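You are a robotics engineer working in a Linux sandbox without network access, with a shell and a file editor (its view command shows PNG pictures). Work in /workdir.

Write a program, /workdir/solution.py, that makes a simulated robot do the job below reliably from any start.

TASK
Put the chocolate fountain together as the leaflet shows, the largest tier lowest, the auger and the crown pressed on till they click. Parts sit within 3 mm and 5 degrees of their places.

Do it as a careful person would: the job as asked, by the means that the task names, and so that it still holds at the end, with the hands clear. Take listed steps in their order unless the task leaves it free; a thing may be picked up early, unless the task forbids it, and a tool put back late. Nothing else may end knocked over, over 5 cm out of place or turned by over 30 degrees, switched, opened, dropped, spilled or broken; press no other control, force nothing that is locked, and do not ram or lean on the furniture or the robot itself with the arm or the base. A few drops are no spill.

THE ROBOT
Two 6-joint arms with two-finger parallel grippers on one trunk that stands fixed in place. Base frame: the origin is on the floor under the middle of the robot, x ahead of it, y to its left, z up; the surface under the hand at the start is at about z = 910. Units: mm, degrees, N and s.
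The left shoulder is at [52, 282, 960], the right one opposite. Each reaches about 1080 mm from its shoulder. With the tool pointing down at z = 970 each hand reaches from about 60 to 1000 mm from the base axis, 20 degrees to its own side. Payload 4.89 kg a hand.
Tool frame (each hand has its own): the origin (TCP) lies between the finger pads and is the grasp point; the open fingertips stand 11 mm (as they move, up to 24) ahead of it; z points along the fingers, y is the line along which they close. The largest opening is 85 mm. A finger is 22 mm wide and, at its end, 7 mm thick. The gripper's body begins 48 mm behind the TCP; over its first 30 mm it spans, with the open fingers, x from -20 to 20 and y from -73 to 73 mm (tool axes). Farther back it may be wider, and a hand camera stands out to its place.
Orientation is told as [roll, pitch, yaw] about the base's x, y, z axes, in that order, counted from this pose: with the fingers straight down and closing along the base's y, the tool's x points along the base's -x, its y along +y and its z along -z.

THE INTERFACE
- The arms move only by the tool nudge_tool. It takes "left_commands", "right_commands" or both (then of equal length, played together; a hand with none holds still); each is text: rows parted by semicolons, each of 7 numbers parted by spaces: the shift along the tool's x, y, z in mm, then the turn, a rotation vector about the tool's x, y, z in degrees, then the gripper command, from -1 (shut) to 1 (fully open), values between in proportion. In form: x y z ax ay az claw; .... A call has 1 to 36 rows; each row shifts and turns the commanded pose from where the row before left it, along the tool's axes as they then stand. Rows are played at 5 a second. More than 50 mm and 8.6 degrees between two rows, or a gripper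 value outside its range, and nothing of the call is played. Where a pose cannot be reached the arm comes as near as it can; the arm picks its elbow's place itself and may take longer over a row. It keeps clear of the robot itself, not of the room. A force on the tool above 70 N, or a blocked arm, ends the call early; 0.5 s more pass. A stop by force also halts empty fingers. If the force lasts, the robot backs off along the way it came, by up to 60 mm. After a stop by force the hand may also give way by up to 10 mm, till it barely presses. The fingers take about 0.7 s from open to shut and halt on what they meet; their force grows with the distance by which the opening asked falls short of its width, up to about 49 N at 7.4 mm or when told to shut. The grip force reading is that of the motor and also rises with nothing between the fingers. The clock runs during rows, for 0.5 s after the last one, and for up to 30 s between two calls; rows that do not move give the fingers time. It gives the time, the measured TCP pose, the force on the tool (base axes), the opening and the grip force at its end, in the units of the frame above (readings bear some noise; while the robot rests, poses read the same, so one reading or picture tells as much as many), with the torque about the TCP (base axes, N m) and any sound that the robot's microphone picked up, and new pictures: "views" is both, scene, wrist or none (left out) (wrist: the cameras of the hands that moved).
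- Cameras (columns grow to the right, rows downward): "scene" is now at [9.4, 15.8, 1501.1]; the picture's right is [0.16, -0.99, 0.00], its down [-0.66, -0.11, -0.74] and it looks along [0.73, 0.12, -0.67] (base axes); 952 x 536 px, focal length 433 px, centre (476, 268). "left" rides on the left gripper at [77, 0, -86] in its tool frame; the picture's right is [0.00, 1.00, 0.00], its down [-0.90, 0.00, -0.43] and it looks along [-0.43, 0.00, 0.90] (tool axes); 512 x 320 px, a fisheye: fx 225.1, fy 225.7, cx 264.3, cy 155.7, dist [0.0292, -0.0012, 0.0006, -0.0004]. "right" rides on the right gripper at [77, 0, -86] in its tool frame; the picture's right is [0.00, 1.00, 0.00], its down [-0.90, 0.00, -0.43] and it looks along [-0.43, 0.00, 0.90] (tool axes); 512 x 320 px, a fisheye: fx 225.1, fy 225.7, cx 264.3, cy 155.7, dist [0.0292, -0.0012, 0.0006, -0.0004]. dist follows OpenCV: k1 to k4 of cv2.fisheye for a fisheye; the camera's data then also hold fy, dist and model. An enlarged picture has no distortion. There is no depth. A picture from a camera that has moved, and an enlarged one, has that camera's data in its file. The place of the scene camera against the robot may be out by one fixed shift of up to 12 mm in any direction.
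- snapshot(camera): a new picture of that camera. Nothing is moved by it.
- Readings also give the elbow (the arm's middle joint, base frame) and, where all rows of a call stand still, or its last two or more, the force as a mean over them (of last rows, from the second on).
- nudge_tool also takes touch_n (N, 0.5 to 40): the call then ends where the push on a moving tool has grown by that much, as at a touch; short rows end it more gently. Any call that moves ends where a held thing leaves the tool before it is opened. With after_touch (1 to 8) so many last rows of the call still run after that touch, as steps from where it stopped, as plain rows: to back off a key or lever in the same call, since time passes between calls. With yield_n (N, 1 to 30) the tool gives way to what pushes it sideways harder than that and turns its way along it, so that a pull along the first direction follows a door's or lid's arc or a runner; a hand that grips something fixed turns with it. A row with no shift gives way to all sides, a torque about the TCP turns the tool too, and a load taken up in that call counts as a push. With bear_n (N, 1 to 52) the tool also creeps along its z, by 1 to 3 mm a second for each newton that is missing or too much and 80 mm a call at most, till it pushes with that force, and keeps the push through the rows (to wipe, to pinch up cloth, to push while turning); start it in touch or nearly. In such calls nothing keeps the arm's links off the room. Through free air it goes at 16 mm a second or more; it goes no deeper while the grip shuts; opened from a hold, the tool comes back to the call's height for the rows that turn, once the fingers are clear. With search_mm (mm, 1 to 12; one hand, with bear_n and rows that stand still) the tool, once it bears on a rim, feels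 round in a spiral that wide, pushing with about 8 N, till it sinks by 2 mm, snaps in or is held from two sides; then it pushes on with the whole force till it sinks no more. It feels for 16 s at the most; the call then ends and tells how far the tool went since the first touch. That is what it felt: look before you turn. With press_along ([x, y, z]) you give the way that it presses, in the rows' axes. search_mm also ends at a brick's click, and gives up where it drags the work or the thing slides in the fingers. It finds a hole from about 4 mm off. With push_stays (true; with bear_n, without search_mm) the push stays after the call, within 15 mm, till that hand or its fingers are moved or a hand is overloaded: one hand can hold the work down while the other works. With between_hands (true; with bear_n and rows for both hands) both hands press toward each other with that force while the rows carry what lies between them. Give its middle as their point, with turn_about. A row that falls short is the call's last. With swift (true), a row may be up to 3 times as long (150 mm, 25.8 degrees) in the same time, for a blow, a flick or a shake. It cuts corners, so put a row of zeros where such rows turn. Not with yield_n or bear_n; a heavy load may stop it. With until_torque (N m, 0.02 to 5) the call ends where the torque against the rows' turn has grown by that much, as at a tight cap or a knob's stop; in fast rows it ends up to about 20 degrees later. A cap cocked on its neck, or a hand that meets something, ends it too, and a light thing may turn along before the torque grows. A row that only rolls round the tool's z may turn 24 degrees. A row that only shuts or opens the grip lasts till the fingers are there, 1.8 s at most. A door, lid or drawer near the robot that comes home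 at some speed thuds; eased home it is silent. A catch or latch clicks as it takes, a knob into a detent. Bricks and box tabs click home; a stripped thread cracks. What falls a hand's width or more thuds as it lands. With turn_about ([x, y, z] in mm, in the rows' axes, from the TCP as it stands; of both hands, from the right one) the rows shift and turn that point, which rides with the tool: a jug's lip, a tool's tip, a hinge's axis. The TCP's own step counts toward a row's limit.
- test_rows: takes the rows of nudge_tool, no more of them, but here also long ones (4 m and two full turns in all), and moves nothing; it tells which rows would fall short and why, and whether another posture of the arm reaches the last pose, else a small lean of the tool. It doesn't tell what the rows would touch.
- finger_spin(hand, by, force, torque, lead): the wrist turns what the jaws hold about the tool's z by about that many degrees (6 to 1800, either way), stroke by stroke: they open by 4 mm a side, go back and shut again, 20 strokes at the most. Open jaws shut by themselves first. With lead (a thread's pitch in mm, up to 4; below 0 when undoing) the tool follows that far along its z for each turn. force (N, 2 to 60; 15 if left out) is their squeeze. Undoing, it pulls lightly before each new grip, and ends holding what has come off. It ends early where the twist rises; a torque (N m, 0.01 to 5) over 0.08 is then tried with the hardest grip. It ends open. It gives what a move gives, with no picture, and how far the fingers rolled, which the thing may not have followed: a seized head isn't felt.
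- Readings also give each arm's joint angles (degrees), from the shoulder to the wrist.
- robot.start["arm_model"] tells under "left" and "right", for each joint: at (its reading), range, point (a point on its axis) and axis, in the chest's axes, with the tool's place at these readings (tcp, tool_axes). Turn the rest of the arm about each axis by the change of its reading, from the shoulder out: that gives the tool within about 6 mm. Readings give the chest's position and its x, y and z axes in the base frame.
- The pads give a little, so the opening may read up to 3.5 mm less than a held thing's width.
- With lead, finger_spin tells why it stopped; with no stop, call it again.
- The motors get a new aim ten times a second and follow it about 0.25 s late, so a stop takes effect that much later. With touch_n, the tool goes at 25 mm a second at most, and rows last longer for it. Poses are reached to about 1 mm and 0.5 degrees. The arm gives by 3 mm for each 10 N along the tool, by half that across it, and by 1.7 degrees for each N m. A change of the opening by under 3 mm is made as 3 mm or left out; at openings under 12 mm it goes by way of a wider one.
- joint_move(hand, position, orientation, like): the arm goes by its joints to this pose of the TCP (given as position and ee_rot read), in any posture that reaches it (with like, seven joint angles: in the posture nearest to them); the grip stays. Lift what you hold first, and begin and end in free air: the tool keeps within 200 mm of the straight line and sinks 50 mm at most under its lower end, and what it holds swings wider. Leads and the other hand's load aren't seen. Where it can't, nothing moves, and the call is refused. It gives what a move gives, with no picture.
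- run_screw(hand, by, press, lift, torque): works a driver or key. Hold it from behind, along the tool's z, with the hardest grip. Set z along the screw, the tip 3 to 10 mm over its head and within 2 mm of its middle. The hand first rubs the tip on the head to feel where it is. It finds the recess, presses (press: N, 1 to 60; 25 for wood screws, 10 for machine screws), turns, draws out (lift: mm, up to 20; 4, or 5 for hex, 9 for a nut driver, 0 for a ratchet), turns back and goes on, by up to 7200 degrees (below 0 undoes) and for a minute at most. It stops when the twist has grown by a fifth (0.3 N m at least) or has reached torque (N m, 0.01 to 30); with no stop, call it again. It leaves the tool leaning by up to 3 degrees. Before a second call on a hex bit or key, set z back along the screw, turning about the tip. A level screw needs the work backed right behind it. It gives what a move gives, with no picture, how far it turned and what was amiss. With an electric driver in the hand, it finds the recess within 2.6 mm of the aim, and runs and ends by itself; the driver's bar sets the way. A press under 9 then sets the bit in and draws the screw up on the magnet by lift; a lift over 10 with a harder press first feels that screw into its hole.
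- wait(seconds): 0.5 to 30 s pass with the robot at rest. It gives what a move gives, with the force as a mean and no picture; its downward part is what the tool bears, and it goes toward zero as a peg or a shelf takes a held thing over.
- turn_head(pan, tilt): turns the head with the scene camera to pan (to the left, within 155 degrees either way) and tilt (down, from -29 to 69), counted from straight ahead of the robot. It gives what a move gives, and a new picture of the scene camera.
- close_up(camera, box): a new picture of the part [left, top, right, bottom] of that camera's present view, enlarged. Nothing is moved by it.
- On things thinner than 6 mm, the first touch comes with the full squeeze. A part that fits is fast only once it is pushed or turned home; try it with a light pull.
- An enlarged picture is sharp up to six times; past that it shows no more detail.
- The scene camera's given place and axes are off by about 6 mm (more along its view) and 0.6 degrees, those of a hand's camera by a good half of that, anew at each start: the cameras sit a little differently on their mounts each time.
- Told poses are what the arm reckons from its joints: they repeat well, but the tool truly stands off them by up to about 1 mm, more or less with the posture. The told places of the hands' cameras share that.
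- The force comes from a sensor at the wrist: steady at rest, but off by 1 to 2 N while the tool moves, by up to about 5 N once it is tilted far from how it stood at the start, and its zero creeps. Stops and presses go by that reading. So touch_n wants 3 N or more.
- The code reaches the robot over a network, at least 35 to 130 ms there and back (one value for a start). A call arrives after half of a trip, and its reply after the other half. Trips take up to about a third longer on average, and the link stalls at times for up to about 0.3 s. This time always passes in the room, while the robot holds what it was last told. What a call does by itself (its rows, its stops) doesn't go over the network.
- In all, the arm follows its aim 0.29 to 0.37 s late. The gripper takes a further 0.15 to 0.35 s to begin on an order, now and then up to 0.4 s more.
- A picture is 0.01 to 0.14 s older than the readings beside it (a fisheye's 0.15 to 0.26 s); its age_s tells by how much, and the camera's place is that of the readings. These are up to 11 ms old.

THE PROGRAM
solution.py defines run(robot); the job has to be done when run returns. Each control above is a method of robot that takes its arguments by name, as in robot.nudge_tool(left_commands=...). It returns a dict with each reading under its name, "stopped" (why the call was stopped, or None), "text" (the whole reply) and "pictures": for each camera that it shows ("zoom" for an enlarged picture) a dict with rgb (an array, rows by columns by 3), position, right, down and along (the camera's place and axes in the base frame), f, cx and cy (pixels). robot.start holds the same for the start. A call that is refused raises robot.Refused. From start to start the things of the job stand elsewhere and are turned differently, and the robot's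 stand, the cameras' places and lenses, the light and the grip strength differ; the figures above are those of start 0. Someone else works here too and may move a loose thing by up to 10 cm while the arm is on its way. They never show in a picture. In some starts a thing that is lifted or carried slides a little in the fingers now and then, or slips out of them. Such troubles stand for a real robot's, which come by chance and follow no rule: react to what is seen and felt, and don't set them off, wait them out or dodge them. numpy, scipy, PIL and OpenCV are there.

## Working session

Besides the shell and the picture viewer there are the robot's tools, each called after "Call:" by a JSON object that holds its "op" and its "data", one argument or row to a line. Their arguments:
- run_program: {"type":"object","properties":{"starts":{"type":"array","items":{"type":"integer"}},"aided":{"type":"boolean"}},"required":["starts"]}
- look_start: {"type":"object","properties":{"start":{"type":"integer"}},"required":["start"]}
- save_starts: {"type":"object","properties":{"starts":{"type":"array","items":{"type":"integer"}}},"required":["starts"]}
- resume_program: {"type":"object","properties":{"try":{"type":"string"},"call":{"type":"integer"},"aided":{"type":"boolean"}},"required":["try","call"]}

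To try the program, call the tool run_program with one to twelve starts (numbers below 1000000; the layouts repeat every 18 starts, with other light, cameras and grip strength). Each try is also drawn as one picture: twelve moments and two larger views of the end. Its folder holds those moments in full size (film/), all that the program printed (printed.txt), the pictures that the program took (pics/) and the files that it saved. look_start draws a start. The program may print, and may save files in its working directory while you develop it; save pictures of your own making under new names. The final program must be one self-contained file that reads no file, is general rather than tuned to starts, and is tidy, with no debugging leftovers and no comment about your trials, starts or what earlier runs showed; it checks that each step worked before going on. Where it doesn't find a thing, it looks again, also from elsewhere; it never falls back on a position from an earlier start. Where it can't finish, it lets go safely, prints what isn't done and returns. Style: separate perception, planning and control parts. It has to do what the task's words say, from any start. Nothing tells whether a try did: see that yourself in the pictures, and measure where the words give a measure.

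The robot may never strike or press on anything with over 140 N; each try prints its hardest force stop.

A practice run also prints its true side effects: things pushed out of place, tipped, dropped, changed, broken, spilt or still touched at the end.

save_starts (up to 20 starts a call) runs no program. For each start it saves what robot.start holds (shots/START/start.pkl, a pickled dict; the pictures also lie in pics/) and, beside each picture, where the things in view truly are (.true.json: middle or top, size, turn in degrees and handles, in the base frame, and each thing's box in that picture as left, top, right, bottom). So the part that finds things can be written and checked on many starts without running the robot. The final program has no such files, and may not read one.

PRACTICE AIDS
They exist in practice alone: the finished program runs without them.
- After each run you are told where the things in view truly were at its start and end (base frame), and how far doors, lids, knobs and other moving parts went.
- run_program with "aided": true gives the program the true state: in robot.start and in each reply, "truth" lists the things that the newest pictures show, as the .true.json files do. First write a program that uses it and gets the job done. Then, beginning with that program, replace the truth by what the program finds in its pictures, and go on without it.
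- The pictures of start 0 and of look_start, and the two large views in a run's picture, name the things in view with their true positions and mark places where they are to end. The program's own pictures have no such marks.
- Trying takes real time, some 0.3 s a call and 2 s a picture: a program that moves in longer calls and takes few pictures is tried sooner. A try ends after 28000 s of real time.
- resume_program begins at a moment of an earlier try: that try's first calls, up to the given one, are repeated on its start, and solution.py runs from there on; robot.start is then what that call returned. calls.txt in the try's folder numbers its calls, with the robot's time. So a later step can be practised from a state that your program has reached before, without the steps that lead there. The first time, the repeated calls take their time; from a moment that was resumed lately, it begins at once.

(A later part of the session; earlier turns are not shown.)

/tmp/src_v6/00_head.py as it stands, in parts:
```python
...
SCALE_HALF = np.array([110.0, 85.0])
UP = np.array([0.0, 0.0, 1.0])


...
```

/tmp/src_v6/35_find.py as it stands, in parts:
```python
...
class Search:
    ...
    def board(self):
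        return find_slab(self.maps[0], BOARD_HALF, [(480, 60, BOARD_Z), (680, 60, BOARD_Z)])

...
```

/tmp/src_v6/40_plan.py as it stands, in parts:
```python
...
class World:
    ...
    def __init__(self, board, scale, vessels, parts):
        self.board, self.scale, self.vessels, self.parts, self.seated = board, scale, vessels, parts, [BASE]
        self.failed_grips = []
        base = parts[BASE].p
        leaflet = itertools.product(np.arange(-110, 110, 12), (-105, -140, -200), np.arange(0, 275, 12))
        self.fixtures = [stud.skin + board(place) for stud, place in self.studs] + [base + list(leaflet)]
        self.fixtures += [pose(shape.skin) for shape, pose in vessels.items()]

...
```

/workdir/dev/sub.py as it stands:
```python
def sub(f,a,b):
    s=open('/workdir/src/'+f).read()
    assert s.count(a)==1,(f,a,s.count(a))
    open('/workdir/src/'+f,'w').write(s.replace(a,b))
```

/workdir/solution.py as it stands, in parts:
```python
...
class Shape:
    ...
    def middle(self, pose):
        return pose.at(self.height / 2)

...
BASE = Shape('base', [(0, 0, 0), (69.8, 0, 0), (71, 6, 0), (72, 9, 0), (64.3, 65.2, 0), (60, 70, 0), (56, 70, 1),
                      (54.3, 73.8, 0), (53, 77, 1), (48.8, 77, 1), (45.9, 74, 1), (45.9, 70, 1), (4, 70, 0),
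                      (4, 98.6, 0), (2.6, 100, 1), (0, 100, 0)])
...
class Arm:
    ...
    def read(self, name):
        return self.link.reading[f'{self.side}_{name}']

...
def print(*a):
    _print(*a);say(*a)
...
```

View /workdir/pics/a.png

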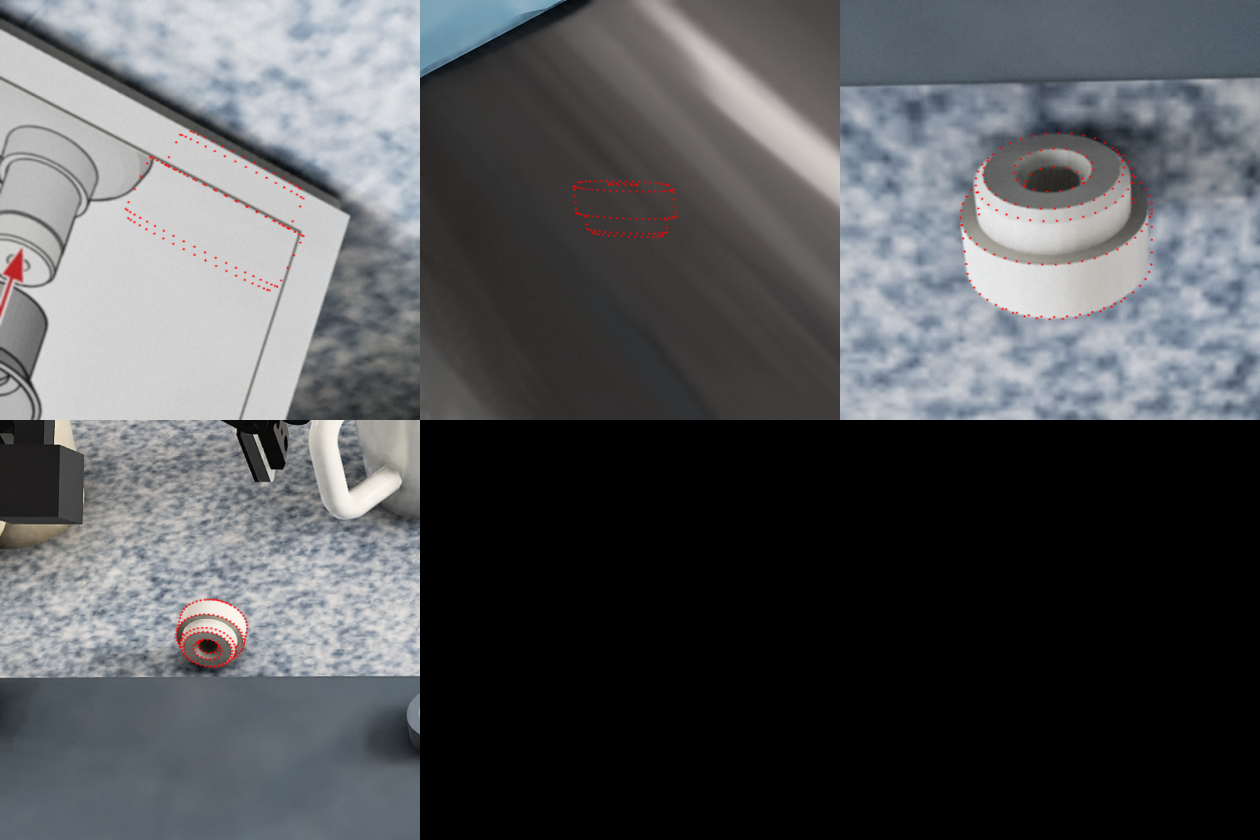

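```bash
cd /workdir && sed -n '1,/^class Search/p' src/35_find.py; grep -n "\.loose(" src/*.py
```

```text
# =============================================================================
# Perception: searching a picture for a part
# =============================================================================

SUPPORTS = (BOARD_Z, COUNTER_Z, SCALE_Z)


class EdgeMap:
    """How much more than its surroundings each place of a view looks like an edge, by direction,
    and in three more layers how speckled, how white and how colourful it is."""

    directions = 12

    def __init__(self, view, height=BOARD_Z):
        self.view = view
        sight = view.pose.R @ [*(view.size / 2 - view.centre) / view.f, 1.0]
        self.shrink = min(1.0, 1.15 / view.scale_at(view.pose.p + sight * (height - view.pose.p[2]) / sight[2]))
        picture = cv2.resize(shades(view), None, fx=self.shrink, fy=self.shrink, interpolation=cv2.INTER_AREA)
        x, y = np.meshgrid(np.arange(-6.0, 7), np.arange(-6.0, 7))
        layers, slopes = [], []
        for angle in np.arange(self.directions) * np.pi / self.directions:
            along, across = x * np.cos(angle) + y * np.sin(angle), y * np.cos(angle) - x * np.sin(angle)
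            kernel = across * np.exp(-0.5 * (across / 0.8) ** 2 - 0.5 * (along / 2.2) ** 2)
            slope = np.sqrt(cv2.filter2D(picture, -1, kernel / np.abs(kernel).sum()) ** 2 @ np.ones(3, np.float32))
            slopes.append(cv2.GaussianBlur(slope, (0, 0), 4.0))
            clear = np.clip((slope / (slopes[-1] + 0.06) - 1.1) / 1.4, 0, 1)
            clear = cv2.GaussianBlur(cv2.dilate(clear, np.ones((3, 3))), (0, 0), 1.0)
            layers.append(clear - cv2.blur(clear, (45, 45)))
        speckle = np.min(slopes, axis=0)
        smooth = cv2.blur(picture, (3, 3))
        light = smooth.min(-1)
        layers += [np.minimum(speckle / np.percentile(speckle, 80), 1), np.minimum(light / np.percentile(light, 90), 1),
                   np.clip(4 * (0.8 - light / smooth.max(-1)), 0, 1)]
        self.rows = len(picture) + 2
        self.stack = np.vstack([np.pad(layer, 1) for layer in layers]).astype(np.float32)

    def values_at(self, points, layers, shifts):
        view = self.view
        local = [((points - view.pose.p) @ axis).astype(np.float32) + (shifts @ axis).astype(np.float32)[:, None]
                 for axis in view.pose.R.T]
        gain = float(view.f[0] * self.shrink) / np.maximum(local[2], 1.0)
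        u, v = (local[k] * gain + float((view.centre[k] + 0.5) * self.shrink + 0.5) for k in (0, 1))
        v = np.clip(v, 0, self.rows - 1) + np.float32(layers * self.rows)
        return cv2.remap(self.stack, u, v, cv2.INTER_NEAREST)

    def score(self, points, tangents, shifts, spacing):
        """The mean evidence along an outline, for each shift of it. Edges of one direction alone count little."""
        pixels = self.view.project(points)
        ahead = self.view.project(points + 0.05 * tangents) - pixels
        angles = np.arctan2(ahead[:, 1], ahead[:, 0])
        weights = even_weights(pixels, spacing * self.view.scale_at(points.mean(0)))
        main = np.angle(np.exp(2j * angles) @ weights) / 2
        groups = np.column_stack([np.cos(angles - main) ** 2, np.sin(angles - main) ** 2]) * weights[:, None]
        layers = np.round(angles / np.pi * self.directions) % self.directions
        means = self.values_at(points, layers, shifts) @ (groups / groups.sum(0)).astype(np.float32)
        return (means.mean(1) + means.min(1)) / 2

    def speckle(self, points, shifts):
        return self.values_at(points, self.directions, shifts).mean(1)

    def unlikeness(self, shape, pose, shifts):
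        """How little the tones along the part's axis are those of white plastic, or of plain steel."""
        body = pose(np.linspace(0.15, 0.85, 7)[:, None] * shape.height * UP)
        white, colourful = (self.values_at(body, self.directions + k, shifts).mean(1) for k in (1, 2))
        if shape.white:
            return 0.4 * (1 - white) + 0.3 * colourful
        return 0.3 * colourful + 0.15 * min(shape.height / 150, 1) * self.speckle(body, shifts)


def shifts_within(reach, pitch):
    steps = [np.arange(-r, r + 0.1, pitch) for r in np.broadcast_to(reach, 2)]
    return np.array([[x, y, 0.0] for x in steps[0] for y in steps[1]])


def find_slab(edges, half, middles):
    """The pose of a flat thing's top near one of some middles: four edges, plain inside and speckled outside."""
    corners = np.array([[1, 1, 0], [-1, 1, 0], [-1, -1, 0], [1, -1, 0]]) * [*half, 0]
    sides = np.roll(corners, -1, 0) - corners
    points = np.vstack([corners + sides * share for share in np.linspace(0.04, 0.96, 24)])
    tangents = np.tile(unit(sides), (24, 1))
    outward = 14 * np.cross(tangents, UP)
    shifts, found = shifts_within((100, 240), 3.0), []
    for yaw, middle in itertools.product(np.arange(-8, 8.1, 0.5), middles):
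        pose = Pose(turn([0, 0, yaw]), np.array(middle, float))
        scores = edges.score(pose(points), tangents @ pose.R.T, shifts, 8.0)
        scores += edges.speckle(pose(points + outward), shifts) - edges.speckle(pose(points - outward), shifts)
        found.append((scores.max(), pose.moved(shifts[scores.argmax()])))
    return max(found, key=lambda pair: pair[0])[1]


def resting(shape, rotation, place, support):
    """The pose of the part with its middle over a place and its lowest point on a support."""
    axis = rotation[:, 2]
    return Pose(rotation, np.array([*place[:2], support + shape.depth_below_middle(axis)]) - axis * shape.height / 2)


def likely_poses(shape, edges, region, tilts, support):
    """(score, pose) of the part resting on a support within a region (low and high xy), best first."""
    low, high = np.asarray(region, float)
    counts = np.ceil((high - low) / 150).astype(int)
    reach = (high - low) / counts / 2
    shifts, spacing = shifts_within(reach, 2.5), max(2.5, shape.bulk_radius / 11)
    found = []
    for rotation, tile in itertools.product(shape.attitudes(tilts), np.ndindex(*counts)):
        pose = resting(shape, rotation, low + (2 * np.array(tile) + 1) * reach, support)
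        scores = edges.score(*shape.outline(pose, edges.view.pose.p, spacing), shifts, spacing)
        scores -= edges.unlikeness(shape, pose, shifts)
        for _ in range(2):
            found.append((float(scores.max()), pose.moved(shifts[scores.argmax()])))
            scores[np.abs(shifts - shifts[scores.argmax()]).max(1) < 15] = -1
    return sorted(found, key=lambda pair: -pair[0])


def skyline(fountain):
    """How high the fountain's parts reach, for each mm of distance from their axis."""
    top = np.full(250, COUNTER_Z)
    for part, pose in fountain.items():
        profile = np.linspace(part.corners, part.corners + part.sides, 80).reshape(-1, 2)
        np.maximum.at(top, profile[:, 0].astype(int), profile[:, 1] + pose.p[2])
    return top


def perches(shape, tilt, top):
    """Where the middle of a part that is tipped toward x can stay on a skyline, borne up from all sides."""
    skin = (shape.skin - shape.height / 2 * UP) @ turn([0, tilt, 0]).T
    places = shifts_within(105, 2.5)
    places = places[np.linalg.norm(places, axis=1) < 105]
    heights = top[cdist(places[:, :2], -skin[:, :2]).astype(int)] - skin[:, 2]
    places[:, 2] = heights.max(1)
    touching = np.float32(heights > places[:, 2:] - 7)
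    sides = np.float32(skin @ circle(np.arange(8) * np.pi / 4)[0].T > -10)
    return places[(touching @ sides).all(1)]


def lodged_poses(shape, maps, fountain):
    """(score, pose) of the part resting anyhow on the fountain's parts, by several edge maps, best first."""
    top, spacing, found = skyline(fountain), max(2.5, shape.bulk_radius / 11), []
    for tilt in np.linspace(1, 179, int(np.pi * shape.bulk_radius / 7)):
        places = perches(shape, tilt, top)
        levels = places[:, 2] // 60
        for rotation, level in itertools.product(shape.attitudes([tilt]), set(levels)):
            heading = turn([0, 0, np.degrees(np.arctan2(rotation[1, 2], rotation[0, 2]))])
            middles = places[levels == level] @ heading.T + fountain[BASE].p * [1, 1, 0]
            pose = Pose(rotation, middles.mean(0) - shape.height / 2 * rotation[:, 2])
            shifts = middles - middles.mean(0)
            scores = sum(edges.score(*shape.outline(pose, edges.view.pose.p, spacing), shifts, spacing)
                         for edges in maps)
            found.append((float(scores.max()), pose.moved(shifts[scores.argmax()])))
    return sorted(found, key=lambda pair: -pair[0])


def find_lodged(shape, views, fountain, height):
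    """The best fit of a part that may have come to rest on the fountain, in views aimed at a height."""
    guesses = []
    for _, pose in lodged_poses(shape, [EdgeMap(view, height) for view in views], fountain)[:400]:
        if len(guesses) < 30 and all(np.linalg.norm(pose.p - guess.p) > 6 for guess in guesses):
            guesses.append(pose)
    return best_of(fit_part(shape, guess, views, Doubt(3.0, 3.0, 6.0), fountain.items()) for guess in guesses)


def explained(shape, pose, eye, known):
    """Whether a known part stands where this one would be, or hides it."""
    body = pose(np.linspace(0.1, 0.9, 5)[:, None] * shape.height * UP)
    hidden = np.zeros(len(body), bool)
    for part, place in known.items():
        middle = place.inverse()(shape.middle(pose))
        if part is not BOWL and np.hypot(*middle[:2]) < part.radius and -8 < middle[2] < part.height + 8:
            return True
        points = body if part in (BASE, BOWL) else body + 60 * unit(body - eye)
        hidden |= part.hides(place.inverse()(points), place.inverse()(eye))
    return hidden.all()


def oddness(shape, pose, board):
    """A penalty for what loose parts seldom do: lie tipped, lie off the board, or float over it."""
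    beyond = np.abs(board.inverse()(shape.middle(pose))[:2]) - BOARD_HALF
    floats = beyond.max() < -shape.radius and abs(shape.bottom(pose) - BOARD_Z) > 4
    return 0.04 * (pose.tilt > 3) + np.clip(beyond.max(), 0, 120) / 1500 + 0.15 * floats


class Search:
src/60_look.py:34:        for pose in search.loose(part, board, parts)[:1]:
src/60_look.py:175:                for pose in [old] if stays else search.loose(part, world.board, world.parts)[:1]:
src/60_look.py:207:        yield from search.loose(part, world.board, world.parts)[:3]
src/60_look.py:216:        yield from search.loose(part, world.board, world.parts)[:3]
```

```bash
cd /workdir && python3 - <<'E'
exec(open('/workdir/dev/sub.py').read())
sub('00_head.py','''UP = np.array([0.0, 0.0, 1.0])
''','''LEAFLET_HALF_WIDTH = 110.0
LEAFLET_FROM_BASE = 105.0  # the leaflet stands at least so far to the right of the base's axis
UP = np.array([0.0, 0.0, 1.0])
''')
sub('35_find.py','''    """Whether a known part stands where this one would be, or hides it."""
''','''    """Whether the leaflet or a known part stands where this one would be, or such a part hides it."""
    if BASE in known:
        ahead, left, _ = shape.middle(pose) - known[BASE].p
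        if abs(ahead) < LEAFLET_HALF_WIDTH and left < -LEAFLET_FROM_BASE:
            return True
''')
sub('40_plan.py','''        base = parts[BASE].p
        leaflet = itertools.product(np.arange(-110, 110, 12), (-105, -140, -200), np.arange(0, 275, 12))
        self.fixtures = [stud.skin + board(place) for stud, place in self.studs] + [base + list(leaflet)]
''','''        leaflet = itertools.product(np.arange(-LEAFLET_HALF_WIDTH, LEAFLET_HALF_WIDTH, 12),
                                    -LEAFLET_FROM_BASE - np.array([0, 35, 95]), np.arange(0, 275, 12))
        self.fixtures = [stud.skin + board(place) for stud, place in self.studs] + [parts[BASE].p + list(leaflet)]
''')
E
dev/build.sh && wc solution.py && awk 'length>120{print FILENAME": "FNR}' solution.py; grep -n "say(\|note(\|#dev\|_JOB\|open(\|truth\|pickle" solution.py; python3 -m pyflakes solution.py 2>&1 | head; grep -n "#" solution.py | grep -v "^[0-9]*:# ====" | head -50
python3 - <<'E'
import ast,re
s=open('/workdir/solution.py').read();t=ast.parse(s)
names=[n.name for n in ast.walk(t) if isinstance(n,(ast.FunctionDef,ast.ClassDef))]
names+=[x.id for n in t.body if isinstance(n,ast.Assign) for x in n.targets if isinstance(x,ast.Name)]
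print('unused:',[n for n in set(names) if len(re.findall(r'\b'+n+r'\b',s))<2])
import builtins
defined=set(names)|set(dir(builtins))|{a.asname or a.name.split('.')[0] for n in t.body if isinstance(n,(ast.Import,ast.ImportFrom)) for a in n.names}
defined|={n.id for n in ast.walk(t) if isinstance(n,ast.Name) and isinstance(n.ctx,ast.Store)}|{a.arg for a in ast.walk(t) if isinstance(a,ast.arg)}|{h.name for h in ast.walk(t) if isinstance(h,ast.ExceptHandler)}
print('undefined:',{n.id for n in ast.walk(t) if isinstance(n,ast.Name)}-defined)
E
```

```text
  2259  12969 108874 solution.py
python3.13: No module named pyflakes
25:LEAFLET_FROM_BASE = 105.0  # the leaflet stands at least so far to the right of the base's axis
30:# Geometry
110:# The parts, as solids turned about their axes
361:# The robot's own shape
454:# Perception: pictures and calibration
592:# Perception: fitting a part's outline to the edges in pictures
595:SEEN = 0.25  # the least match of a part that is really there
596:SURE = 0.33  # a match that other things' edges do not give by chance
820:# Perception: searching a picture for a part
1082:# Planning: the leaflet's steps and the ways to hold each part
1209:# Planning: room to move
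1413:# Planning: grips
1579:# Control
1612:    give = np.array([0.2, 0.2, 0.42])  # mm for each N, in the tool's axes
1775:# Looking: keeping the knowledge of the counter true
1825:    # --- loose parts ----------------------------------------------------------
1859:    # --- at the fountain ------------------------------------------------------
1922:    # --- after a mishap -------------------------------------------------------
2001:# Handling the parts
2172:# The job
unused: ['__matmul__', '__call__']
undefined: set()
```

```bash
cd /workdir && cp solution.py /tmp/final_v6.py && rm -rf /tmp/src_v6 && cp -r src /tmp/src_v6 && ls runs | grep -c "start40[0-9][0-9]"
```

```text
0
```

Call:
{"op": "run_program", "data": {
  "starts": [4014,4015,4016,4017,4018,4019,4020,4021,4022,4023,4024,4025]
}}

```text
start 4014: the program ran to its end; ended at 923 s after 389 calls; force stops 0; side effects: none; picture: runs/042_start4014/film.png
truly, at the start (base frame, mm): fountain motor base middle [603.0, -236.0, 960.0], turned -90.0 degrees; fountain bowl middle [546.0, -29.0, 941.0], turned -174.0 degrees; fountain tower middle [654.0, 155.0, 1009.0], turned -90.0 degrees; large tier middle [544.0, 163.0, 934.0], turned -90.0 degrees; medium tier middle [512.0, 347.0, 934.0], turned 61.0 degrees; small tier middle [523.0, 485.0, 932.0], turned 147.0 degrees; auger guide middle [703.0, 58.0, 922.0], turned 54.0 degrees; auger middle [654.0, 245.0, 1006.0], turned -90.0 degrees; fountain crown middle [656.0, 317.0, 938.0], turned -34.0 degrees; fountain parts board middle [584.0, 185.0, 922.0], turned -90.0 degrees; cream jug middle [810.0, 292.0, 960.0], turned 150.0 degrees
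truly, at the end (base frame, mm): fountain motor base middle [603.0, -236.0, 960.0], turned -90.0 degrees; fountain bowl middle [607.0, -237.0, 1002.0], turned 157.0 degrees; fountain tower middle [607.0, -236.0, 1074.0], turned -120.0 degrees; large tier middle [606.0, -236.0, 1055.0], turned -138.0 degrees; medium tier middle [607.0, -237.0, 1091.0], turned 10.0 degrees; small tier middle [607.0, -237.0, 1125.0], turned 75.0 degrees; auger guide middle [607.0, -236.0, 1166.0], turned 12.0 degrees; auger middle [607.0, -236.0, 1085.0], turned -22.0 degrees; fountain crown middle [607.0, -236.0, 1171.0], turned -83.0 degrees; leaflet middle [593.0, -553.0, 1043.0], turned -91.0 degrees
truly, parts that move: baking top drawer slides from 0 (shut) to 355 (open) mm: 0 at the start, 0 to 0 on the way, 0 at the end; kitchen scale tare button slides from 0 (shut) to 2 (open) mm: -0 at the start, -0 to -0 on the way, -0 at the end; mixing left drawer slides from 0 (shut) to 355 (open) mm: 0 at the start, 0 to 0 on the way, 0 at the end; press arm turns from -62 (shut) to 0 (open) degrees: -61.8 at the start, -61.8 to -61.8 on the way, -61.8 at the end; baking second drawer slides from 0 (shut) to 355 (open) mm: 0 at the start, 0 to 0 on the way, 0 at the end
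auger, attempt 1: the auger slipped from the fingers
guide, attempt 1: the guide slipped from the fingers
The fountain is put together.

start 4015: the program ran to its end; ended at 681 s after 284 calls; force stops 0; side effects: none; picture: runs/042_start4015/film.png
truly, at the start (base frame, mm): fountain motor base middle [504.0, -374.0, 960.0], turned -93.0 degrees; fountain bowl middle [557.0, -175.0, 941.0], turned -63.0 degrees; fountain tower middle [758.0, -37.0, 949.0], turned -93.0 degrees; large tier middle [493.0, 16.0, 934.0], turned -91.0 degrees; medium tier middle [488.0, 156.0, 934.0], turned -91.0 degrees; small tier middle [484.0, 273.0, 934.0], turned -91.0 degrees; auger guide middle [608.0, 149.0, 928.0], turned 65.0 degrees; auger middle [605.0, 96.0, 1006.0], turned -91.0 degrees; fountain crown middle [582.0, 311.0, 938.0], turned 101.0 degrees; fountain parts board middle [533.0, 37.0, 922.0], turned -91.0 degrees; kitchen scale tare button middle [714.0, -135.0, 929.0], slid to -0.0 (shut 0.0, open 2.0)
truly, at the end (base frame, mm): fountain motor base middle [504.0, -374.0, 960.0], turned -93.0 degrees; fountain bowl middle [508.0, -374.0, 1002.0], turned -84.0 degrees; fountain tower middle [508.0, -373.0, 1074.0], turned -165.0 degrees; large tier middle [508.0, -373.0, 1055.0], turned -76.0 degrees; medium tier middle [508.0, -373.0, 1091.0], turned -61.0 degrees; small tier middle [508.0, -373.0, 1125.0], turned -139.0 degrees; auger guide middle [508.0, -374.0, 1166.0], turned 3.0 degrees; auger middle [508.0, -374.0, 1085.0], turned -121.0 degrees; fountain crown middle [508.0, -373.0, 1171.0], turned 55.0 degrees; leaflet middle [529.0, -681.0, 1043.0], turned -88.0 degrees
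truly, parts that move: kitchen scale tare button slides from 0 (shut) to 2 (open) mm: -0 at the start, -0 to -0 on the way, -0 at the end; baking top drawer slides from 0 (shut) to 355 (open) mm: 0 at the start, 0 to 0 on the way, 0 at the end; press arm turns from -62 (shut) to 0 (open) degrees: -61.8 at the start, -61.8 to -61.8 on the way, -61.8 at the end; mixing left drawer slides from 0 (shut) to 355 (open) mm: 0 at the start, 0 to 0 on the way, 0 at the end; baking second drawer slides from 0 (shut) to 355 (open) mm: 0 at the start, 0 to 0 on the way, 0 at the end; grounds drawer slides from 0 (shut) to 80 (open) mm: 0 at the start, 0 to 0 on the way, 0 at the end
The fountain is put together.

start 4016: the program ran to its end; ended at 669 s after 295 calls; force stops 0; side effects: none; picture: runs/042_start4016/film.png
truly, at the start (base frame, mm): fountain motor base middle [644.0, -227.0, 960.0], turned -93.0 degrees; fountain bowl middle [688.0, -36.0, 941.0], turned -90.0 degrees; fountain tower middle [757.0, 130.0, 1009.0], turned -90.0 degrees; large tier middle [647.0, 137.0, 934.0], turned -90.0 degrees; medium tier middle [638.0, 277.0, 934.0], turned -90.0 degrees; small tier middle [585.0, 440.0, 931.0], turned 145.0 degrees; auger guide middle [759.0, 270.0, 928.0], turned -169.0 degrees; auger middle [757.0, 220.0, 1006.0], turned -90.0 degrees; fountain crown middle [719.0, 413.0, 938.0], turned 61.0 degrees; fountain parts board middle [687.0, 159.0, 922.0], turned -90.0 degrees; bean cup middle [877.0, 490.0, 948.0], turned -180.0 degrees; cream jug middle [910.0, 292.0, 960.0], turned 150.0 degrees
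truly, at the end (base frame, mm): fountain motor base middle [644.0, -227.0, 960.0], turned -93.0 degrees; fountain bowl middle [649.0, -227.0, 1002.0], turned -111.0 degrees; fountain tower middle [649.0, -227.0, 1074.0], turned -117.0 degrees; large tier middle [649.0, -227.0, 1055.0], turned -120.0 degrees; medium tier middle [649.0, -228.0, 1091.0], turned -132.0 degrees; small tier middle [649.0, -227.0, 1125.0], turned 86.0 degrees; auger guide middle [648.0, -227.0, 1166.0], turned 134.0 degrees; auger middle [648.0, -227.0, 1085.0], turned -84.0 degrees; fountain crown middle [649.0, -227.0, 1171.0], turned 1.0 degrees; leaflet middle [684.0, -554.0, 1043.0], turned -92.0 degrees
truly, parts that move: kitchen scale tare button slides from 0 (shut) to 2 (open) mm: -0 at the start, -0 to -0 on the way, -0 at the end; mixing left drawer slides from 0 (shut) to 355 (open) mm: 0 at the start, 0 to 0 on the way, 0 at the end; baking top drawer slides from 0 (shut) to 355 (open) mm: 0 at the start, 0 to 0 on the way, 0 at the end; baking second drawer slides from 0 (shut) to 355 (open) mm: 0 at the start, 0 to 0 on the way, 0 at the end; mill crank turns from 0 (shut) to 360 (open) degrees: 0 at the start, 0 to 0 on the way, 0 at the end
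The fountain is put together.

start 4017: the program ran to its end; ended at 663 s after 289 calls; force stops 0; side effects: none; picture: runs/042_start4017/film.png
truly, at the start (base frame, mm): fountain motor base middle [503.0, -278.0, 960.0], turned 2.0 degrees; fountain bowl middle [508.0, -99.0, 941.0], turned 176.0 degrees; fountain tower middle [740.0, 28.0, 949.0], turned 87.0 degrees; large tier middle [454.0, 94.0, 934.0], turned -15.0 degrees; medium tier middle [474.0, 239.0, 934.0], turned -90.0 degrees; small tier middle [418.0, 400.0, 931.0], turned 135.0 degrees; auger guide middle [625.0, 130.0, 928.0], turned 101.0 degrees; auger middle [592.0, 181.0, 1006.0], turned -90.0 degrees; fountain crown middle [576.0, 390.0, 938.0], turned 12.0 degrees; fountain parts board middle [523.0, 121.0, 922.0], turned -90.0 degrees; cream jug middle [760.0, 242.0, 960.0], turned 150.0 degrees
truly, at the end (base frame, mm): fountain motor base middle [504.0, -278.0, 960.0], turned 2.0 degrees; fountain bowl middle [504.0, -273.0, 1002.0], turned 163.0 degrees; fountain tower middle [504.0, -274.0, 1074.0], turned 163.0 degrees; large tier middle [504.0, -274.0, 1055.0], turned -2.0 degrees; medium tier middle [504.0, -274.0, 1091.0], turned -138.0 degrees; small tier middle [505.0, -274.0, 1125.0], turned 50.0 degrees; auger guide middle [504.0, -274.0, 1166.0], turned 69.0 degrees; auger middle [504.0, -273.0, 1085.0], turned -130.0 degrees; fountain crown middle [504.0, -274.0, 1171.0], turned -33.0 degrees; leaflet middle [533.0, -617.0, 1043.0], turned -87.0 degrees
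truly, parts that move: baking top drawer slides from 0 (shut) to 355 (open) mm: 0 at the start, 0 to 0 on the way, 0 at the end; kitchen scale tare button slides from 0 (shut) to 2 (open) mm: -0 at the start, -0 to -0 on the way, -0 at the end; mixing left drawer slides from 0 (shut) to 355 (open) mm: 0 at the start, 0 to 0 on the way, 0 at the end; press arm turns from -62 (shut) to 0 (open) degrees: -61.8 at the start, -61.8 to -61.8 on the way, -61.8 at the end; baking second drawer slides from 0 (shut) to 355 (open) mm: 0 at the start, 0 to 0 on the way, 0 at the end
The fountain is put together.

start 4018: the program ran to its end; ended at 674 s after 302 calls; force stops 0; side effects: none; picture: runs/042_start4018/film.png
truly, at the start (base frame, mm): fountain motor base middle [587.0, -269.0, 960.0], turned -90.0 degrees; fountain bowl middle [577.0, -54.0, 941.0], turned -91.0 degrees; fountain tower middle [651.0, 110.0, 1009.0], turned -91.0 degrees; large tier middle [503.0, 115.0, 934.0], turned -78.0 degrees; medium tier middle [537.0, 261.0, 934.0], turned -91.0 degrees; small tier middle [537.0, 430.0, 934.0], turned -42.0 degrees; auger guide middle [664.0, 263.0, 928.0], turned 94.0 degrees; auger middle [653.0, 200.0, 1006.0], turned -91.0 degrees; fountain crown middle [666.0, 380.0, 938.0], turned -72.0 degrees; fountain parts board middle [582.0, 141.0, 922.0], turned -91.0 degrees; cream jug middle [810.0, 242.0, 960.0], turned 150.0 degrees; bean cup middle [777.0, 440.0, 948.0], turned -180.0 degrees
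truly, at the end (base frame, mm): fountain motor base middle [587.0, -269.0, 960.0], turned -90.0 degrees; fountain bowl middle [590.0, -269.0, 1002.0], turned -106.0 degrees; fountain tower middle [590.0, -270.0, 1074.0], turned -121.0 degrees; large tier middle [590.0, -270.0, 1055.0], turned -114.0 degrees; medium tier middle [590.0, -270.0, 1091.0], turned -137.0 degrees; small tier middle [590.0, -270.0, 1125.0], turned -100.0 degrees; auger guide middle [590.0, -269.0, 1166.0], turned 49.0 degrees; auger middle [591.0, -269.0, 1085.0], turned -163.0 degrees; fountain crown middle [590.0, -270.0, 1171.0], turned -132.0 degrees; leaflet middle [564.0, -603.0, 1043.0], turned -90.0 degrees
truly, parts that move: baking top drawer slides from 0 (shut) to 355 (open) mm: 0 at the start, 0 to 0 on the way, 0 at the end; mill crank turns from 0 (shut) to 360 (open) degrees: 0 at the start, 0 to 0 on the way, 0 at the end; kitchen scale tare button slides from 0 (shut) to 2 (open) mm: -0 at the start, -0 to -0 on the way, -0 at the end; mixing left drawer slides from 0 (shut) to 355 (open) mm: 0 at the start, 0 to 0 on the way, 0 at the end; baking second drawer slides from 0 (shut) to 355 (open) mm: 0 at the start, 0 to 0 on the way, 0 at the end; grounds drawer slides from 0 (shut) to 80 (open) mm: 0 at the start, 0 to 0 on the way, 0 at the end
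small tier, attempt 1: the small tier slipped from the fingers
guide, attempt 1: the guide slipped from the fingers
The fountain is put together.

start 4019: the program ran to its end; ended at 727 s after 335 calls; force stops 0; side effects: none; picture: runs/042_start4019/film.png
truly, at the start (base frame, mm): fountain motor base middle [510.0, -374.0, 960.0], turned -92.0 degrees; fountain bowl middle [503.0, -169.0, 941.0], turned -3.0 degrees; fountain tower middle [631.0, -84.0, 1009.0], turned -26.0 degrees; large tier middle [502.0, 35.0, 934.0], turned -89.0 degrees; medium tier middle [492.0, 175.0, 934.0], turned -89.0 degrees; small tier middle [471.0, 314.0, 934.0], turned -165.0 degrees; auger guide middle [588.0, 207.0, 928.0], turned -18.0 degrees; auger middle [611.0, 119.0, 1006.0], turned -89.0 degrees; fountain crown middle [612.0, 303.0, 938.0], turned 73.0 degrees; fountain parts board middle [541.0, 58.0, 922.0], turned -89.0 degrees; kitchen scale tare button middle [714.0, -135.0, 929.0], slid to -0.0 (shut 0.0, open 2.0); orange half middle [720.0, -354.0, 940.0], turned 90.0 degrees
truly, at the end (base frame, mm): fountain motor base middle [516.0, -377.0, 960.0], turned -95.0 degrees; fountain bowl middle [519.0, -377.0, 1002.0], turned -11.0 degrees; fountain tower middle [519.0, -377.0, 1074.0], turned -41.0 degrees; large tier middle [518.0, -377.0, 1055.0], turned -75.0 degrees; medium tier middle [519.0, -377.0, 1091.0], turned -59.0 degrees; small tier middle [519.0, -377.0, 1125.0], turned 154.0 degrees; auger guide middle [519.0, -377.0, 1166.0], turned -65.0 degrees; auger middle [520.0, -377.0, 1085.0], turned -120.0 degrees; fountain crown middle [519.0, -377.0, 1171.0], turned 29.0 degrees; leaflet middle [522.0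, -709.0, 1043.0], turned -87.0 degrees
truly, parts that move: kitchen scale tare button slides from 0 (shut) to 2 (open) mm: -0 at the start, -0 to -0 on the way, -0 at the end; baking top drawer slides from 0 (shut) to 355 (open) mm: 0 at the start, 0 to 0 on the way, 0 at the end; mill crank turns from 0 (shut) to 360 (open) degrees: 0 at the start, 0 to 0 on the way, 0 at the end; press arm turns from -62 (shut) to 0 (open) degrees: -61.8 at the start, -61.8 to -61.8 on the way, -61.8 at the end; mixing left drawer slides from 0 (shut) to 355 (open) mm: 0 at the start, 0 to 0 on the way, 0 at the end; baking second drawer slides from 0 (shut) to 355 (open) mm: 0 at the start, 0 to 0 on the way, 0 at the end; grounds drawer slides from 0 (shut) to 80 (open) mm: 0 at the start, 0 to 0 on the way, 0 at the end
bowl, attempt 1: the bowl is not home
small tier, attempt 1: the small tier slipped from the fingers
The fountain is put together.

start 4020: the program ran to its end; ended at 689 s after 314 calls; force stops 0; side effects: none; picture: runs/042_start4020/film.png
truly, at the start (base frame, mm): fountain motor base middle [500.0, -421.0, 960.0], turned -93.0 degrees; fountain bowl middle [484.0, -210.0, 941.0], turned -90.0 degrees; fountain tower middle [587.0, -55.0, 1009.0], turned -13.0 degrees; large tier middle [444.0, -37.0, 934.0], turned -90.0 degrees; medium tier middle [404.0, 100.0, 934.0], turned -113.0 degrees; small tier middle [391.0, 260.0, 932.0], turned 150.0 degrees; auger guide middle [511.0, 290.0, 919.0], turned -118.0 degrees; auger middle [554.0, 45.0, 1006.0], turned -90.0 degrees; fountain crown middle [588.0, 129.0, 938.0], turned 179.0 degrees; fountain parts board middle [484.0, -15.0, 922.0], turned -90.0 degrees
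truly, at the end (base frame, mm): fountain motor base middle [500.0, -421.0, 960.0], turned -93.0 degrees; fountain bowl middle [505.0, -420.0, 1002.0], turned -99.0 degrees; fountain tower middle [505.0, -420.0, 1074.0], turned -28.0 degrees; large tier middle [504.0, -420.0, 1055.0], turned -110.0 degrees; medium tier middle [505.0, -420.0, 1091.0], turned -114.0 degrees; small tier middle [505.0, -420.0, 1125.0], turned 81.0 degrees; auger guide middle [505.0, -420.0, 1166.0], turned 153.0 degrees; auger middle [504.0, -421.0, 1085.0], turned -119.0 degrees; fountain crown middle [505.0, -420.0, 1171.0], turned 165.0 degrees; leaflet middle [481.0, -731.0, 1043.0], turned -88.0 degrees; orange half middle [670.0, -404.0, 940.0], turned 90.0 degrees; orange half middle [682.0, -487.0, 940.0], turned 90.0 degrees; orange half middle [670.0, -570.0, 940.0], turned 90.0 degrees; serving board middle [680.0, -487.0, 916.0], turned 90.0 degrees
truly, parts that move: kitchen scale tare button slides from 0 (shut) to 2 (open) mm: -0 at the start, -0 to -0 on the way, -0 at the end; grounds drawer slides from 0 (shut) to 80 (open) mm: 0 at the start, 0 to 0 on the way, 0 at the end; press arm turns from -62 (shut) to 0 (open) degrees: -61.8 at the start, -61.8 to -61.8 on the way, -61.8 at the end; reamer turns from 0 (shut) to 360 (open) degrees: 0 at the start, 0 to 0 on the way, 0 at the end; mixing left drawer slides from 0 (shut) to 355 (open) mm: 0 at the start, 0 to 0 on the way, 0 at the end; baking top drawer slides from 0 (shut) to 355 (open) mm: 0 at the start, 0 to 0 on the way, 0 at the end; baking second drawer slides from 0 (shut) to 355 (open) mm: 0 at the start, 0 to 0 on the way, 0 at the end
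large tier, attempt 1: the large tier slipped from the fingers
The fountain is put together.

start 4021: the program ran to its end; ended at 1219 s after 552 calls; force stops 0; side effects: none; picture: runs/042_start4021/film.png
truly, at the start (base frame, mm): fountain motor base middle [610.0, -358.0, 960.0], turned -80.0 degrees; fountain bowl middle [517.0, -152.0, 941.0], turned 19.0 degrees; fountain tower middle [804.0, 74.0, 932.0], turned 67.0 degrees; large tier middle [530.0, 22.0, 934.0], turned -90.0 degrees; medium tier middle [521.0, 162.0, 934.0], turned -90.0 degrees; small tier middle [513.0, 339.0, 933.0], turned 0.0 degrees; auger guide middle [673.0, 198.0, 928.0], turned 51.0 degrees; auger middle [640.0, 105.0, 1006.0], turned -90.0 degrees; fountain crown middle [648.0, 298.0, 938.0], turned 60.0 degrees; orange half middle [770.0, -354.0, 940.0], turned 90.0 degrees; kitchen scale tare button middle [764.0, -135.0, 929.0], slid to -0.0 (shut 0.0, open 2.0); orange half middle [782.0, -437.0, 940.0], turned 90.0 degrees; serving board middle [780.0, -437.0, 916.0], turned 90.0 degrees; dessert spoon middle [839.0, -222.0, 914.0], turned 178.0 degrees; fountain parts board middle [570.0, 45.0, 922.0], turned -90.0 degrees; orange half middle [770.0, -520.0, 940.0], turned 90.0 degrees
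truly, at the end (base frame, mm): fountain motor base middle [610.0, -358.0, 960.0], turned -80.0 degrees; fountain bowl middle [614.0, -357.0, 1002.0], turned 8.0 degrees; fountain tower middle [614.0, -357.0, 1074.0], turned 73.0 degrees; large tier middle [614.0, -357.0, 1055.0], turned -121.0 degrees; medium tier middle [613.0, -356.0, 1091.0], turned -131.0 degrees; small tier middle [759.0, -345.0, 951.0], turned -92.0 degrees; auger guide middle [673.0, 198.0, 928.0], turned 51.0 degrees; auger middle [615.0, -357.0, 1085.0], turned -113.0 degrees; fountain crown middle [648.0, 298.0, 938.0], turned 60.0 degrees; leaflet middle [586.0, -675.0, 1043.0], turned -88.0 degrees
truly, parts that move: kitchen scale tare button slides from 0 (shut) to 2 (open) mm: -0 at the start, -0 to -0 on the way, -0 at the end; mill crank turns from 0 (shut) to 360 (open) degrees: 0 at the start, 0 to 0 on the way, 0 at the end; mixing left drawer slides from 0 (shut) to 355 (open) mm: 0 at the start, 0 to 0 on the way, 0 at the end; baking top drawer slides from 0 (shut) to 355 (open) mm: 0 at the start, 0 to 0 on the way, 0 at the end; baking second drawer slides from 0 (shut) to 355 (open) mm: 0 at the start, 0 to 0 on the way, 0 at the end; grounds drawer slides from 0 (shut) to 80 (open) mm: 0 at the start, 0 to 0 on the way, 0 at the end
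small tier, attempt 1: the small tier slipped from the fingers
small tier, attempt 2: the small tier is not found
small tier, attempt 3: the small tier is not found
small tier, attempt 4: the small tier is not found
small tier, attempt 5: the small tier is not found
small tier, attempt 6: the small tier is not found
small tier, attempt 7: the small tier is not found
small tier, attempt 8: the small tier is not found
Not done: the small tier could not be put on. Not in place: small tier, guide, crown.

start 4022: the program ran to its end; ended at 673 s after 281 calls; force stops 0; side effects: none; picture: runs/042_start4022/film.png
truly, at the start (base frame, mm): fountain motor base middle [524.0, -434.0, 960.0], turned -5.0 degrees; fountain bowl middle [568.0, -232.0, 941.0], turned -92.0 degrees; fountain tower middle [796.0, -116.0, 949.0], turned 93.0 degrees; large tier middle [534.0, -58.0, 934.0], turned -92.0 degrees; medium tier middle [502.0, 77.0, 934.0], turned 85.0 degrees; small tier middle [536.0, 219.0, 934.0], turned -119.0 degrees; auger guide middle [616.0, 102.0, 928.0], turned 16.0 degrees; auger middle [647.0, 20.0, 1006.0], turned -92.0 degrees; fountain crown middle [672.0, 217.0, 938.0], turned 179.0 degrees; orange half middle [770.0, -404.0, 940.0], turned 90.0 degrees; orange half middle [782.0, -487.0, 940.0], turned 90.0 degrees; serving board middle [780.0, -487.0, 916.0], turned 90.0 degrees; orange half middle [770.0, -570.0, 940.0], turned 90.0 degrees; fountain parts board middle [575.0, -37.0, 922.0], turned -92.0 degrees; kitchen scale tare button middle [764.0, -185.0, 929.0], slid to -0.0 (shut 0.0, open 2.0); leaflet middle [593.0, -782.0, 1043.0], turned -88.0 degrees
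truly, at the end (base frame, mm): fountain motor base middle [524.0, -434.0, 960.0], turned -5.0 degrees; fountain bowl middle [524.0, -431.0, 1002.0], turned -86.0 degrees; fountain tower middle [524.0, -431.0, 1074.0], turned 165.0 degrees; large tier middle [525.0, -431.0, 1055.0], turned -79.0 degrees; medium tier middle [524.0, -431.0, 1091.0], turned 122.0 degrees; small tier middle [524.0, -431.0, 1125.0], turned -158.0 degrees; auger guide middle [524.0, -431.0, 1166.0], turned -19.0 degrees; auger middle [524.0, -430.0, 1085.0], turned -122.0 degrees; fountain crown middle [524.0, -431.0, 1171.0], turned 144.0 degrees
truly, parts that move: kitchen scale tare button slides from 0 (shut) to 2 (open) mm: -0 at the start, -0 to -0 on the way, -0 at the end; mill crank turns from 0 (shut) to 360 (open) degrees: 0 at the start, 0 to 0 on the way, 0 at the end; mixing left drawer slides from 0 (shut) to 355 (open) mm: 0 at the start, 0 to 0 on the way, 0 at the end; baking top drawer slides from 0 (shut) to 355 (open) mm: 0 at the start, 0 to 0 on the way, 0 at the end; baking second drawer slides from 0 (shut) to 355 (open) mm: 0 at the start, 0 to 0 on the way, 0 at the end; grounds drawer slides from 0 (shut) to 80 (open) mm: 0 at the start, 0 to 0 on the way, 0 at the end
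The fountain is put together.

start 4023: the program ran to its end; ended at 707 s after 301 calls; force stops 0; side effects: none; picture: runs/042_start4023/film.png
truly, at the start (base frame, mm): fountain motor base middle [543.0, -327.0, 960.0], turned -90.0 degrees; fountain bowl middle [524.0, -115.0, 941.0], turned -174.0 degrees; fountain tower middle [593.0, 223.0, 1009.0], turned 134.0 degrees; large tier middle [500.0, 65.0, 934.0], turned -91.0 degrees; medium tier middle [495.0, 205.0, 934.0], turned -91.0 degrees; small tier middle [512.0, 339.0, 934.0], turned -37.0 degrees; auger guide middle [605.0, 373.0, 928.0], turned -93.0 degrees; auger middle [612.0, 145.0, 1006.0], turned -91.0 degrees; fountain crown middle [605.0, 315.0, 938.0], turned -91.0 degrees; bean cup middle [727.0, 390.0, 948.0], turned -180.0 degrees; cream jug middle [760.0, 192.0, 960.0], turned 150.0 degrees; fountain parts board middle [541.0, 86.0, 922.0], turned -91.0 degrees; kitchen scale tare button middle [714.0, -85.0, 929.0], slid to -0.0 (shut 0.0, open 2.0); orange half middle [720.0, -304.0, 940.0], turned 90.0 degrees
truly, at the end (base frame, mm): fountain motor base middle [543.0, -327.0, 960.0], turned -90.0 degrees; fountain bowl middle [547.0, -327.0, 1002.0], turned 176.0 degrees; fountain tower middle [546.0, -327.0, 1074.0], turned 89.0 degrees; large tier middle [546.0, -328.0, 1055.0], turned -149.0 degrees; medium tier middle [546.0, -328.0, 1091.0], turned -152.0 degrees; small tier middle [546.0, -328.0, 1125.0], turned -102.0 degrees; auger guide middle [547.0, -327.0, 1166.0], turned 115.0 degrees; auger middle [547.0, -327.0, 1085.0], turned -132.0 degrees; fountain crown middle [546.0, -327.0, 1171.0], turned -135.0 degrees; leaflet middle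 [529.0, -655.0, 1043.0], turned -94.0 degrees
truly, parts that move: kitchen scale tare button slides from 0 (shut) to 2 (open) mm: -0 at the start, -0 to -0 on the way, -0 at the end; baking top drawer slides from 0 (shut) to 355 (open) mm: 0 at the start, 0 to 0 on the way, 0 at the end; mill crank turns from 0 (shut) to 360 (open) degrees: 0 at the start, 0 to 0 on the way, 0 at the end; press arm turns from -62 (shut) to 0 (open) degrees: -61.8 at the start, -61.8 to -61.8 on the way, -61.8 at the end; mixing left drawer slides from 0 (shut) to 355 (open) mm: 0 at the start, 0 to 0 on the way, 0 at the end; baking second drawer slides from 0 (shut) to 355 (open) mm: 0 at the start, 0 to 0 on the way, 0 at the end; grounds drawer slides from 0 (shut) to 80 (open) mm: 0 at the start, 0 to 0 on the way, 0 at the end
guide, attempt 1: no grip found for the guide
The fountain is put together.

start 4024: the program ran to its end; ended at 628 s after 270 calls; force stops 0; side effects: none; picture: runs/042_start4024/film.png
truly, at the start (base frame, mm): fountain motor base middle [581.0, -367.0, 960.0], turned 170.0 degrees; fountain bowl middle [547.0, -152.0, 941.0], turned -180.0 degrees; fountain tower middle [626.0, 57.0, 1009.0], turned -158.0 degrees; large tier middle [510.0, 32.0, 934.0], turned -98.0 degrees; medium tier middle [556.0, 186.0, 934.0], turned -72.0 degrees; small tier middle [530.0, 328.0, 934.0], turned -10.0 degrees; auger guide middle [669.0, 162.0, 928.0], turned 89.0 degrees; auger middle [652.0, 109.0, 1006.0], turned -89.0 degrees; fountain crown middle [631.0, 313.0, 938.0], turned -66.0 degrees; fountain parts board middle [582.0, 49.0, 922.0], turned -89.0 degrees; orange half middle [770.0, -354.0, 940.0], turned 90.0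 degrees; kitchen scale tare button middle [764.0, -135.0, 929.0], slid to -0.0 (shut 0.0, open 2.0); orange half middle [782.0, -437.0, 940.0], turned 90.0 degrees; serving board middle [780.0, -437.0, 916.0], turned 90.0 degrees; dessert spoon middle [839.0, -222.0, 914.0], turned 178.0 degrees; cream jug middle [810.0, 142.0, 960.0], turned 150.0 degrees
truly, at the end (base frame, mm): fountain motor base middle [581.0, -367.0, 960.0], turned 170.0 degrees; fountain bowl middle [580.0, -371.0, 1002.0], turned 165.0 degrees; fountain tower middle [580.0, -372.0, 1074.0], turned 172.0 degrees; large tier middle [580.0, -372.0, 1055.0], turned -161.0 degrees; medium tier middle [580.0, -372.0, 1091.0], turned -118.0 degrees; small tier middle [580.0, -372.0, 1125.0], turned -70.0 degrees; auger guide middle [580.0, -372.0, 1166.0], turned 45.0 degrees; auger middle [580.0, -371.0, 1085.0], turned -130.0 degrees; fountain crown middle [580.0, -372.0, 1171.0], turned -108.0 degrees; leaflet middle [560.0, -721.0, 1043.0], turned -89.0 degrees
truly, parts that move: kitchen scale tare button slides from 0 (shut) to 2 (open) mm: -0 at the start, -0 to -0 on the way, -0 at the end; mixing left drawer slides from 0 (shut) to 355 (open) mm: 0 at the start, 0 to 0 on the way, 0 at the end; baking top drawer slides from 0 (shut) to 355 (open) mm: 0 at the start, 0 to 0 on the way, 0 at the end; baking second drawer slides from 0 (shut) to 355 (open) mm: 0 at the start, 0 to 0 on the way, 0 at the end; grounds drawer slides from 0 (shut) to 80 (open) mm: 0 at the start, 0 to 0 on the way, 0 at the end
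The fountain is put together.

start 4025: the program ran to its end; ended at 683 s after 292 calls; force stops 0; side effects: none; picture: runs/042_start4025/film.png
truly, at the start (base frame, mm): fountain motor base middle [573.0, -378.0, 960.0], turned -90.0 degrees; fountain bowl middle [560.0, -194.0, 941.0], turned 87.0 degrees; fountain tower middle [684.0, -67.0, 1009.0], turned -103.0 degrees; large tier middle [544.0, 13.0, 934.0], turned -90.0 degrees; medium tier middle [557.0, 150.0, 934.0], turned 106.0 degrees; small tier middle [495.0, 336.0, 931.0], turned 20.0 degrees; auger guide middle [702.0, 13.0, 923.0], turned 84.0 degrees; auger middle [654.0, 95.0, 1006.0], turned -90.0 degrees; fountain crown middle [632.0, 303.0, 938.0], turned 83.0 degrees; fountain parts board middle [584.0, 35.0, 922.0], turned -90.0 degrees; orange half middle [770.0, -354.0, 940.0], turned 90.0 degrees; kitchen scale tare button middle [764.0, -135.0, 929.0], slid to -0.0 (shut 0.0, open 2.0); orange half middle [782.0, -437.0, 940.0], turned 90.0 degrees; serving board middle [780.0, -437.0, 916.0], turned 90.0 degrees; orange half middle [770.0, -520.0, 940.0], turned 90.0 degrees
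truly, at the end (base frame, mm): fountain motor base middle [573.0, -378.0, 960.0], turned -90.0 degrees; fountain bowl middle [577.0, -377.0, 1002.0], turned 79.0 degrees; fountain tower middle [578.0, -377.0, 1074.0], turned -116.0 degrees; large tier middle [578.0, -377.0, 1055.0], turned -147.0 degrees; medium tier middle [578.0, -377.0, 1091.0], turned 59.0 degrees; small tier middle [577.0, -377.0, 1125.0], turned -55.0 degrees; auger guide middle [578.0, -378.0, 1166.0], turned -38.0 degrees; auger middle [578.0, -378.0, 1085.0], turned -114.0 degrees; fountain crown middle [578.0, -377.0, 1171.0], turned 42.0 degrees; leaflet middle [580.0, -718.0, 1043.0], turned -91.0 degrees
truly, parts that move: kitchen scale tare button slides from 0 (shut) to 2 (open) mm: -0 at the start, -0 to -0 on the way, -0 at the end; mill crank turns from 0 (shut) to 360 (open) degrees: 0 at the start, 0 to 0 on the way, 0 at the end; mixing left drawer slides from 0 (shut) to 355 (open) mm: 0 at the start, 0 to 0 on the way, 0 at the end; baking top drawer slides from 0 (shut) to 355 (open) mm: 0 at the start, 0 to 0 on the way, 0 at the end; baking second drawer slides from 0 (shut) to 355 (open) mm: 0 at the start, 0 to 0 on the way, 0 at the end; grounds drawer slides from 0 (shut) to 80 (open) mm: 0 at the start, 0 to 0 on the way, 0 at the end
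The fountain is put together.
```

```bash
cd /workdir && cmp solution.py /tmp/final_v6.py && ls runs/042_start4021/film runs/042_start4021/pics | head -40; ls runs/042_start4021/pics | wc -l
```

```text
runs/042_start4021/film:
00_0s.png
01_33s.png
02_98s.png
03_124s.png
04_181s.png
05_271s.png
06_379s.png
07_540s.png
08_745s.png
09_887s.png
10_1048s.png
11_1219s.png

runs/042_start4021/pics:
000_left.json
000_left.png
000_right.json
000_right.png
000_scene.json
000_scene.png
001_scene.json
001_scene.png
006_zoom.json
006_zoom.png
009_zoom.json
009_zoom.png
011_zoom.json
011_zoom.png
014_zoom.json
014_zoom.png
016_zoom.json
016_zoom.png
020_zoom.json
020_zoom.png
023_zoom.json
023_zoom.png
025_zoom.json
025_zoom.png
028_zoom.json
600
```

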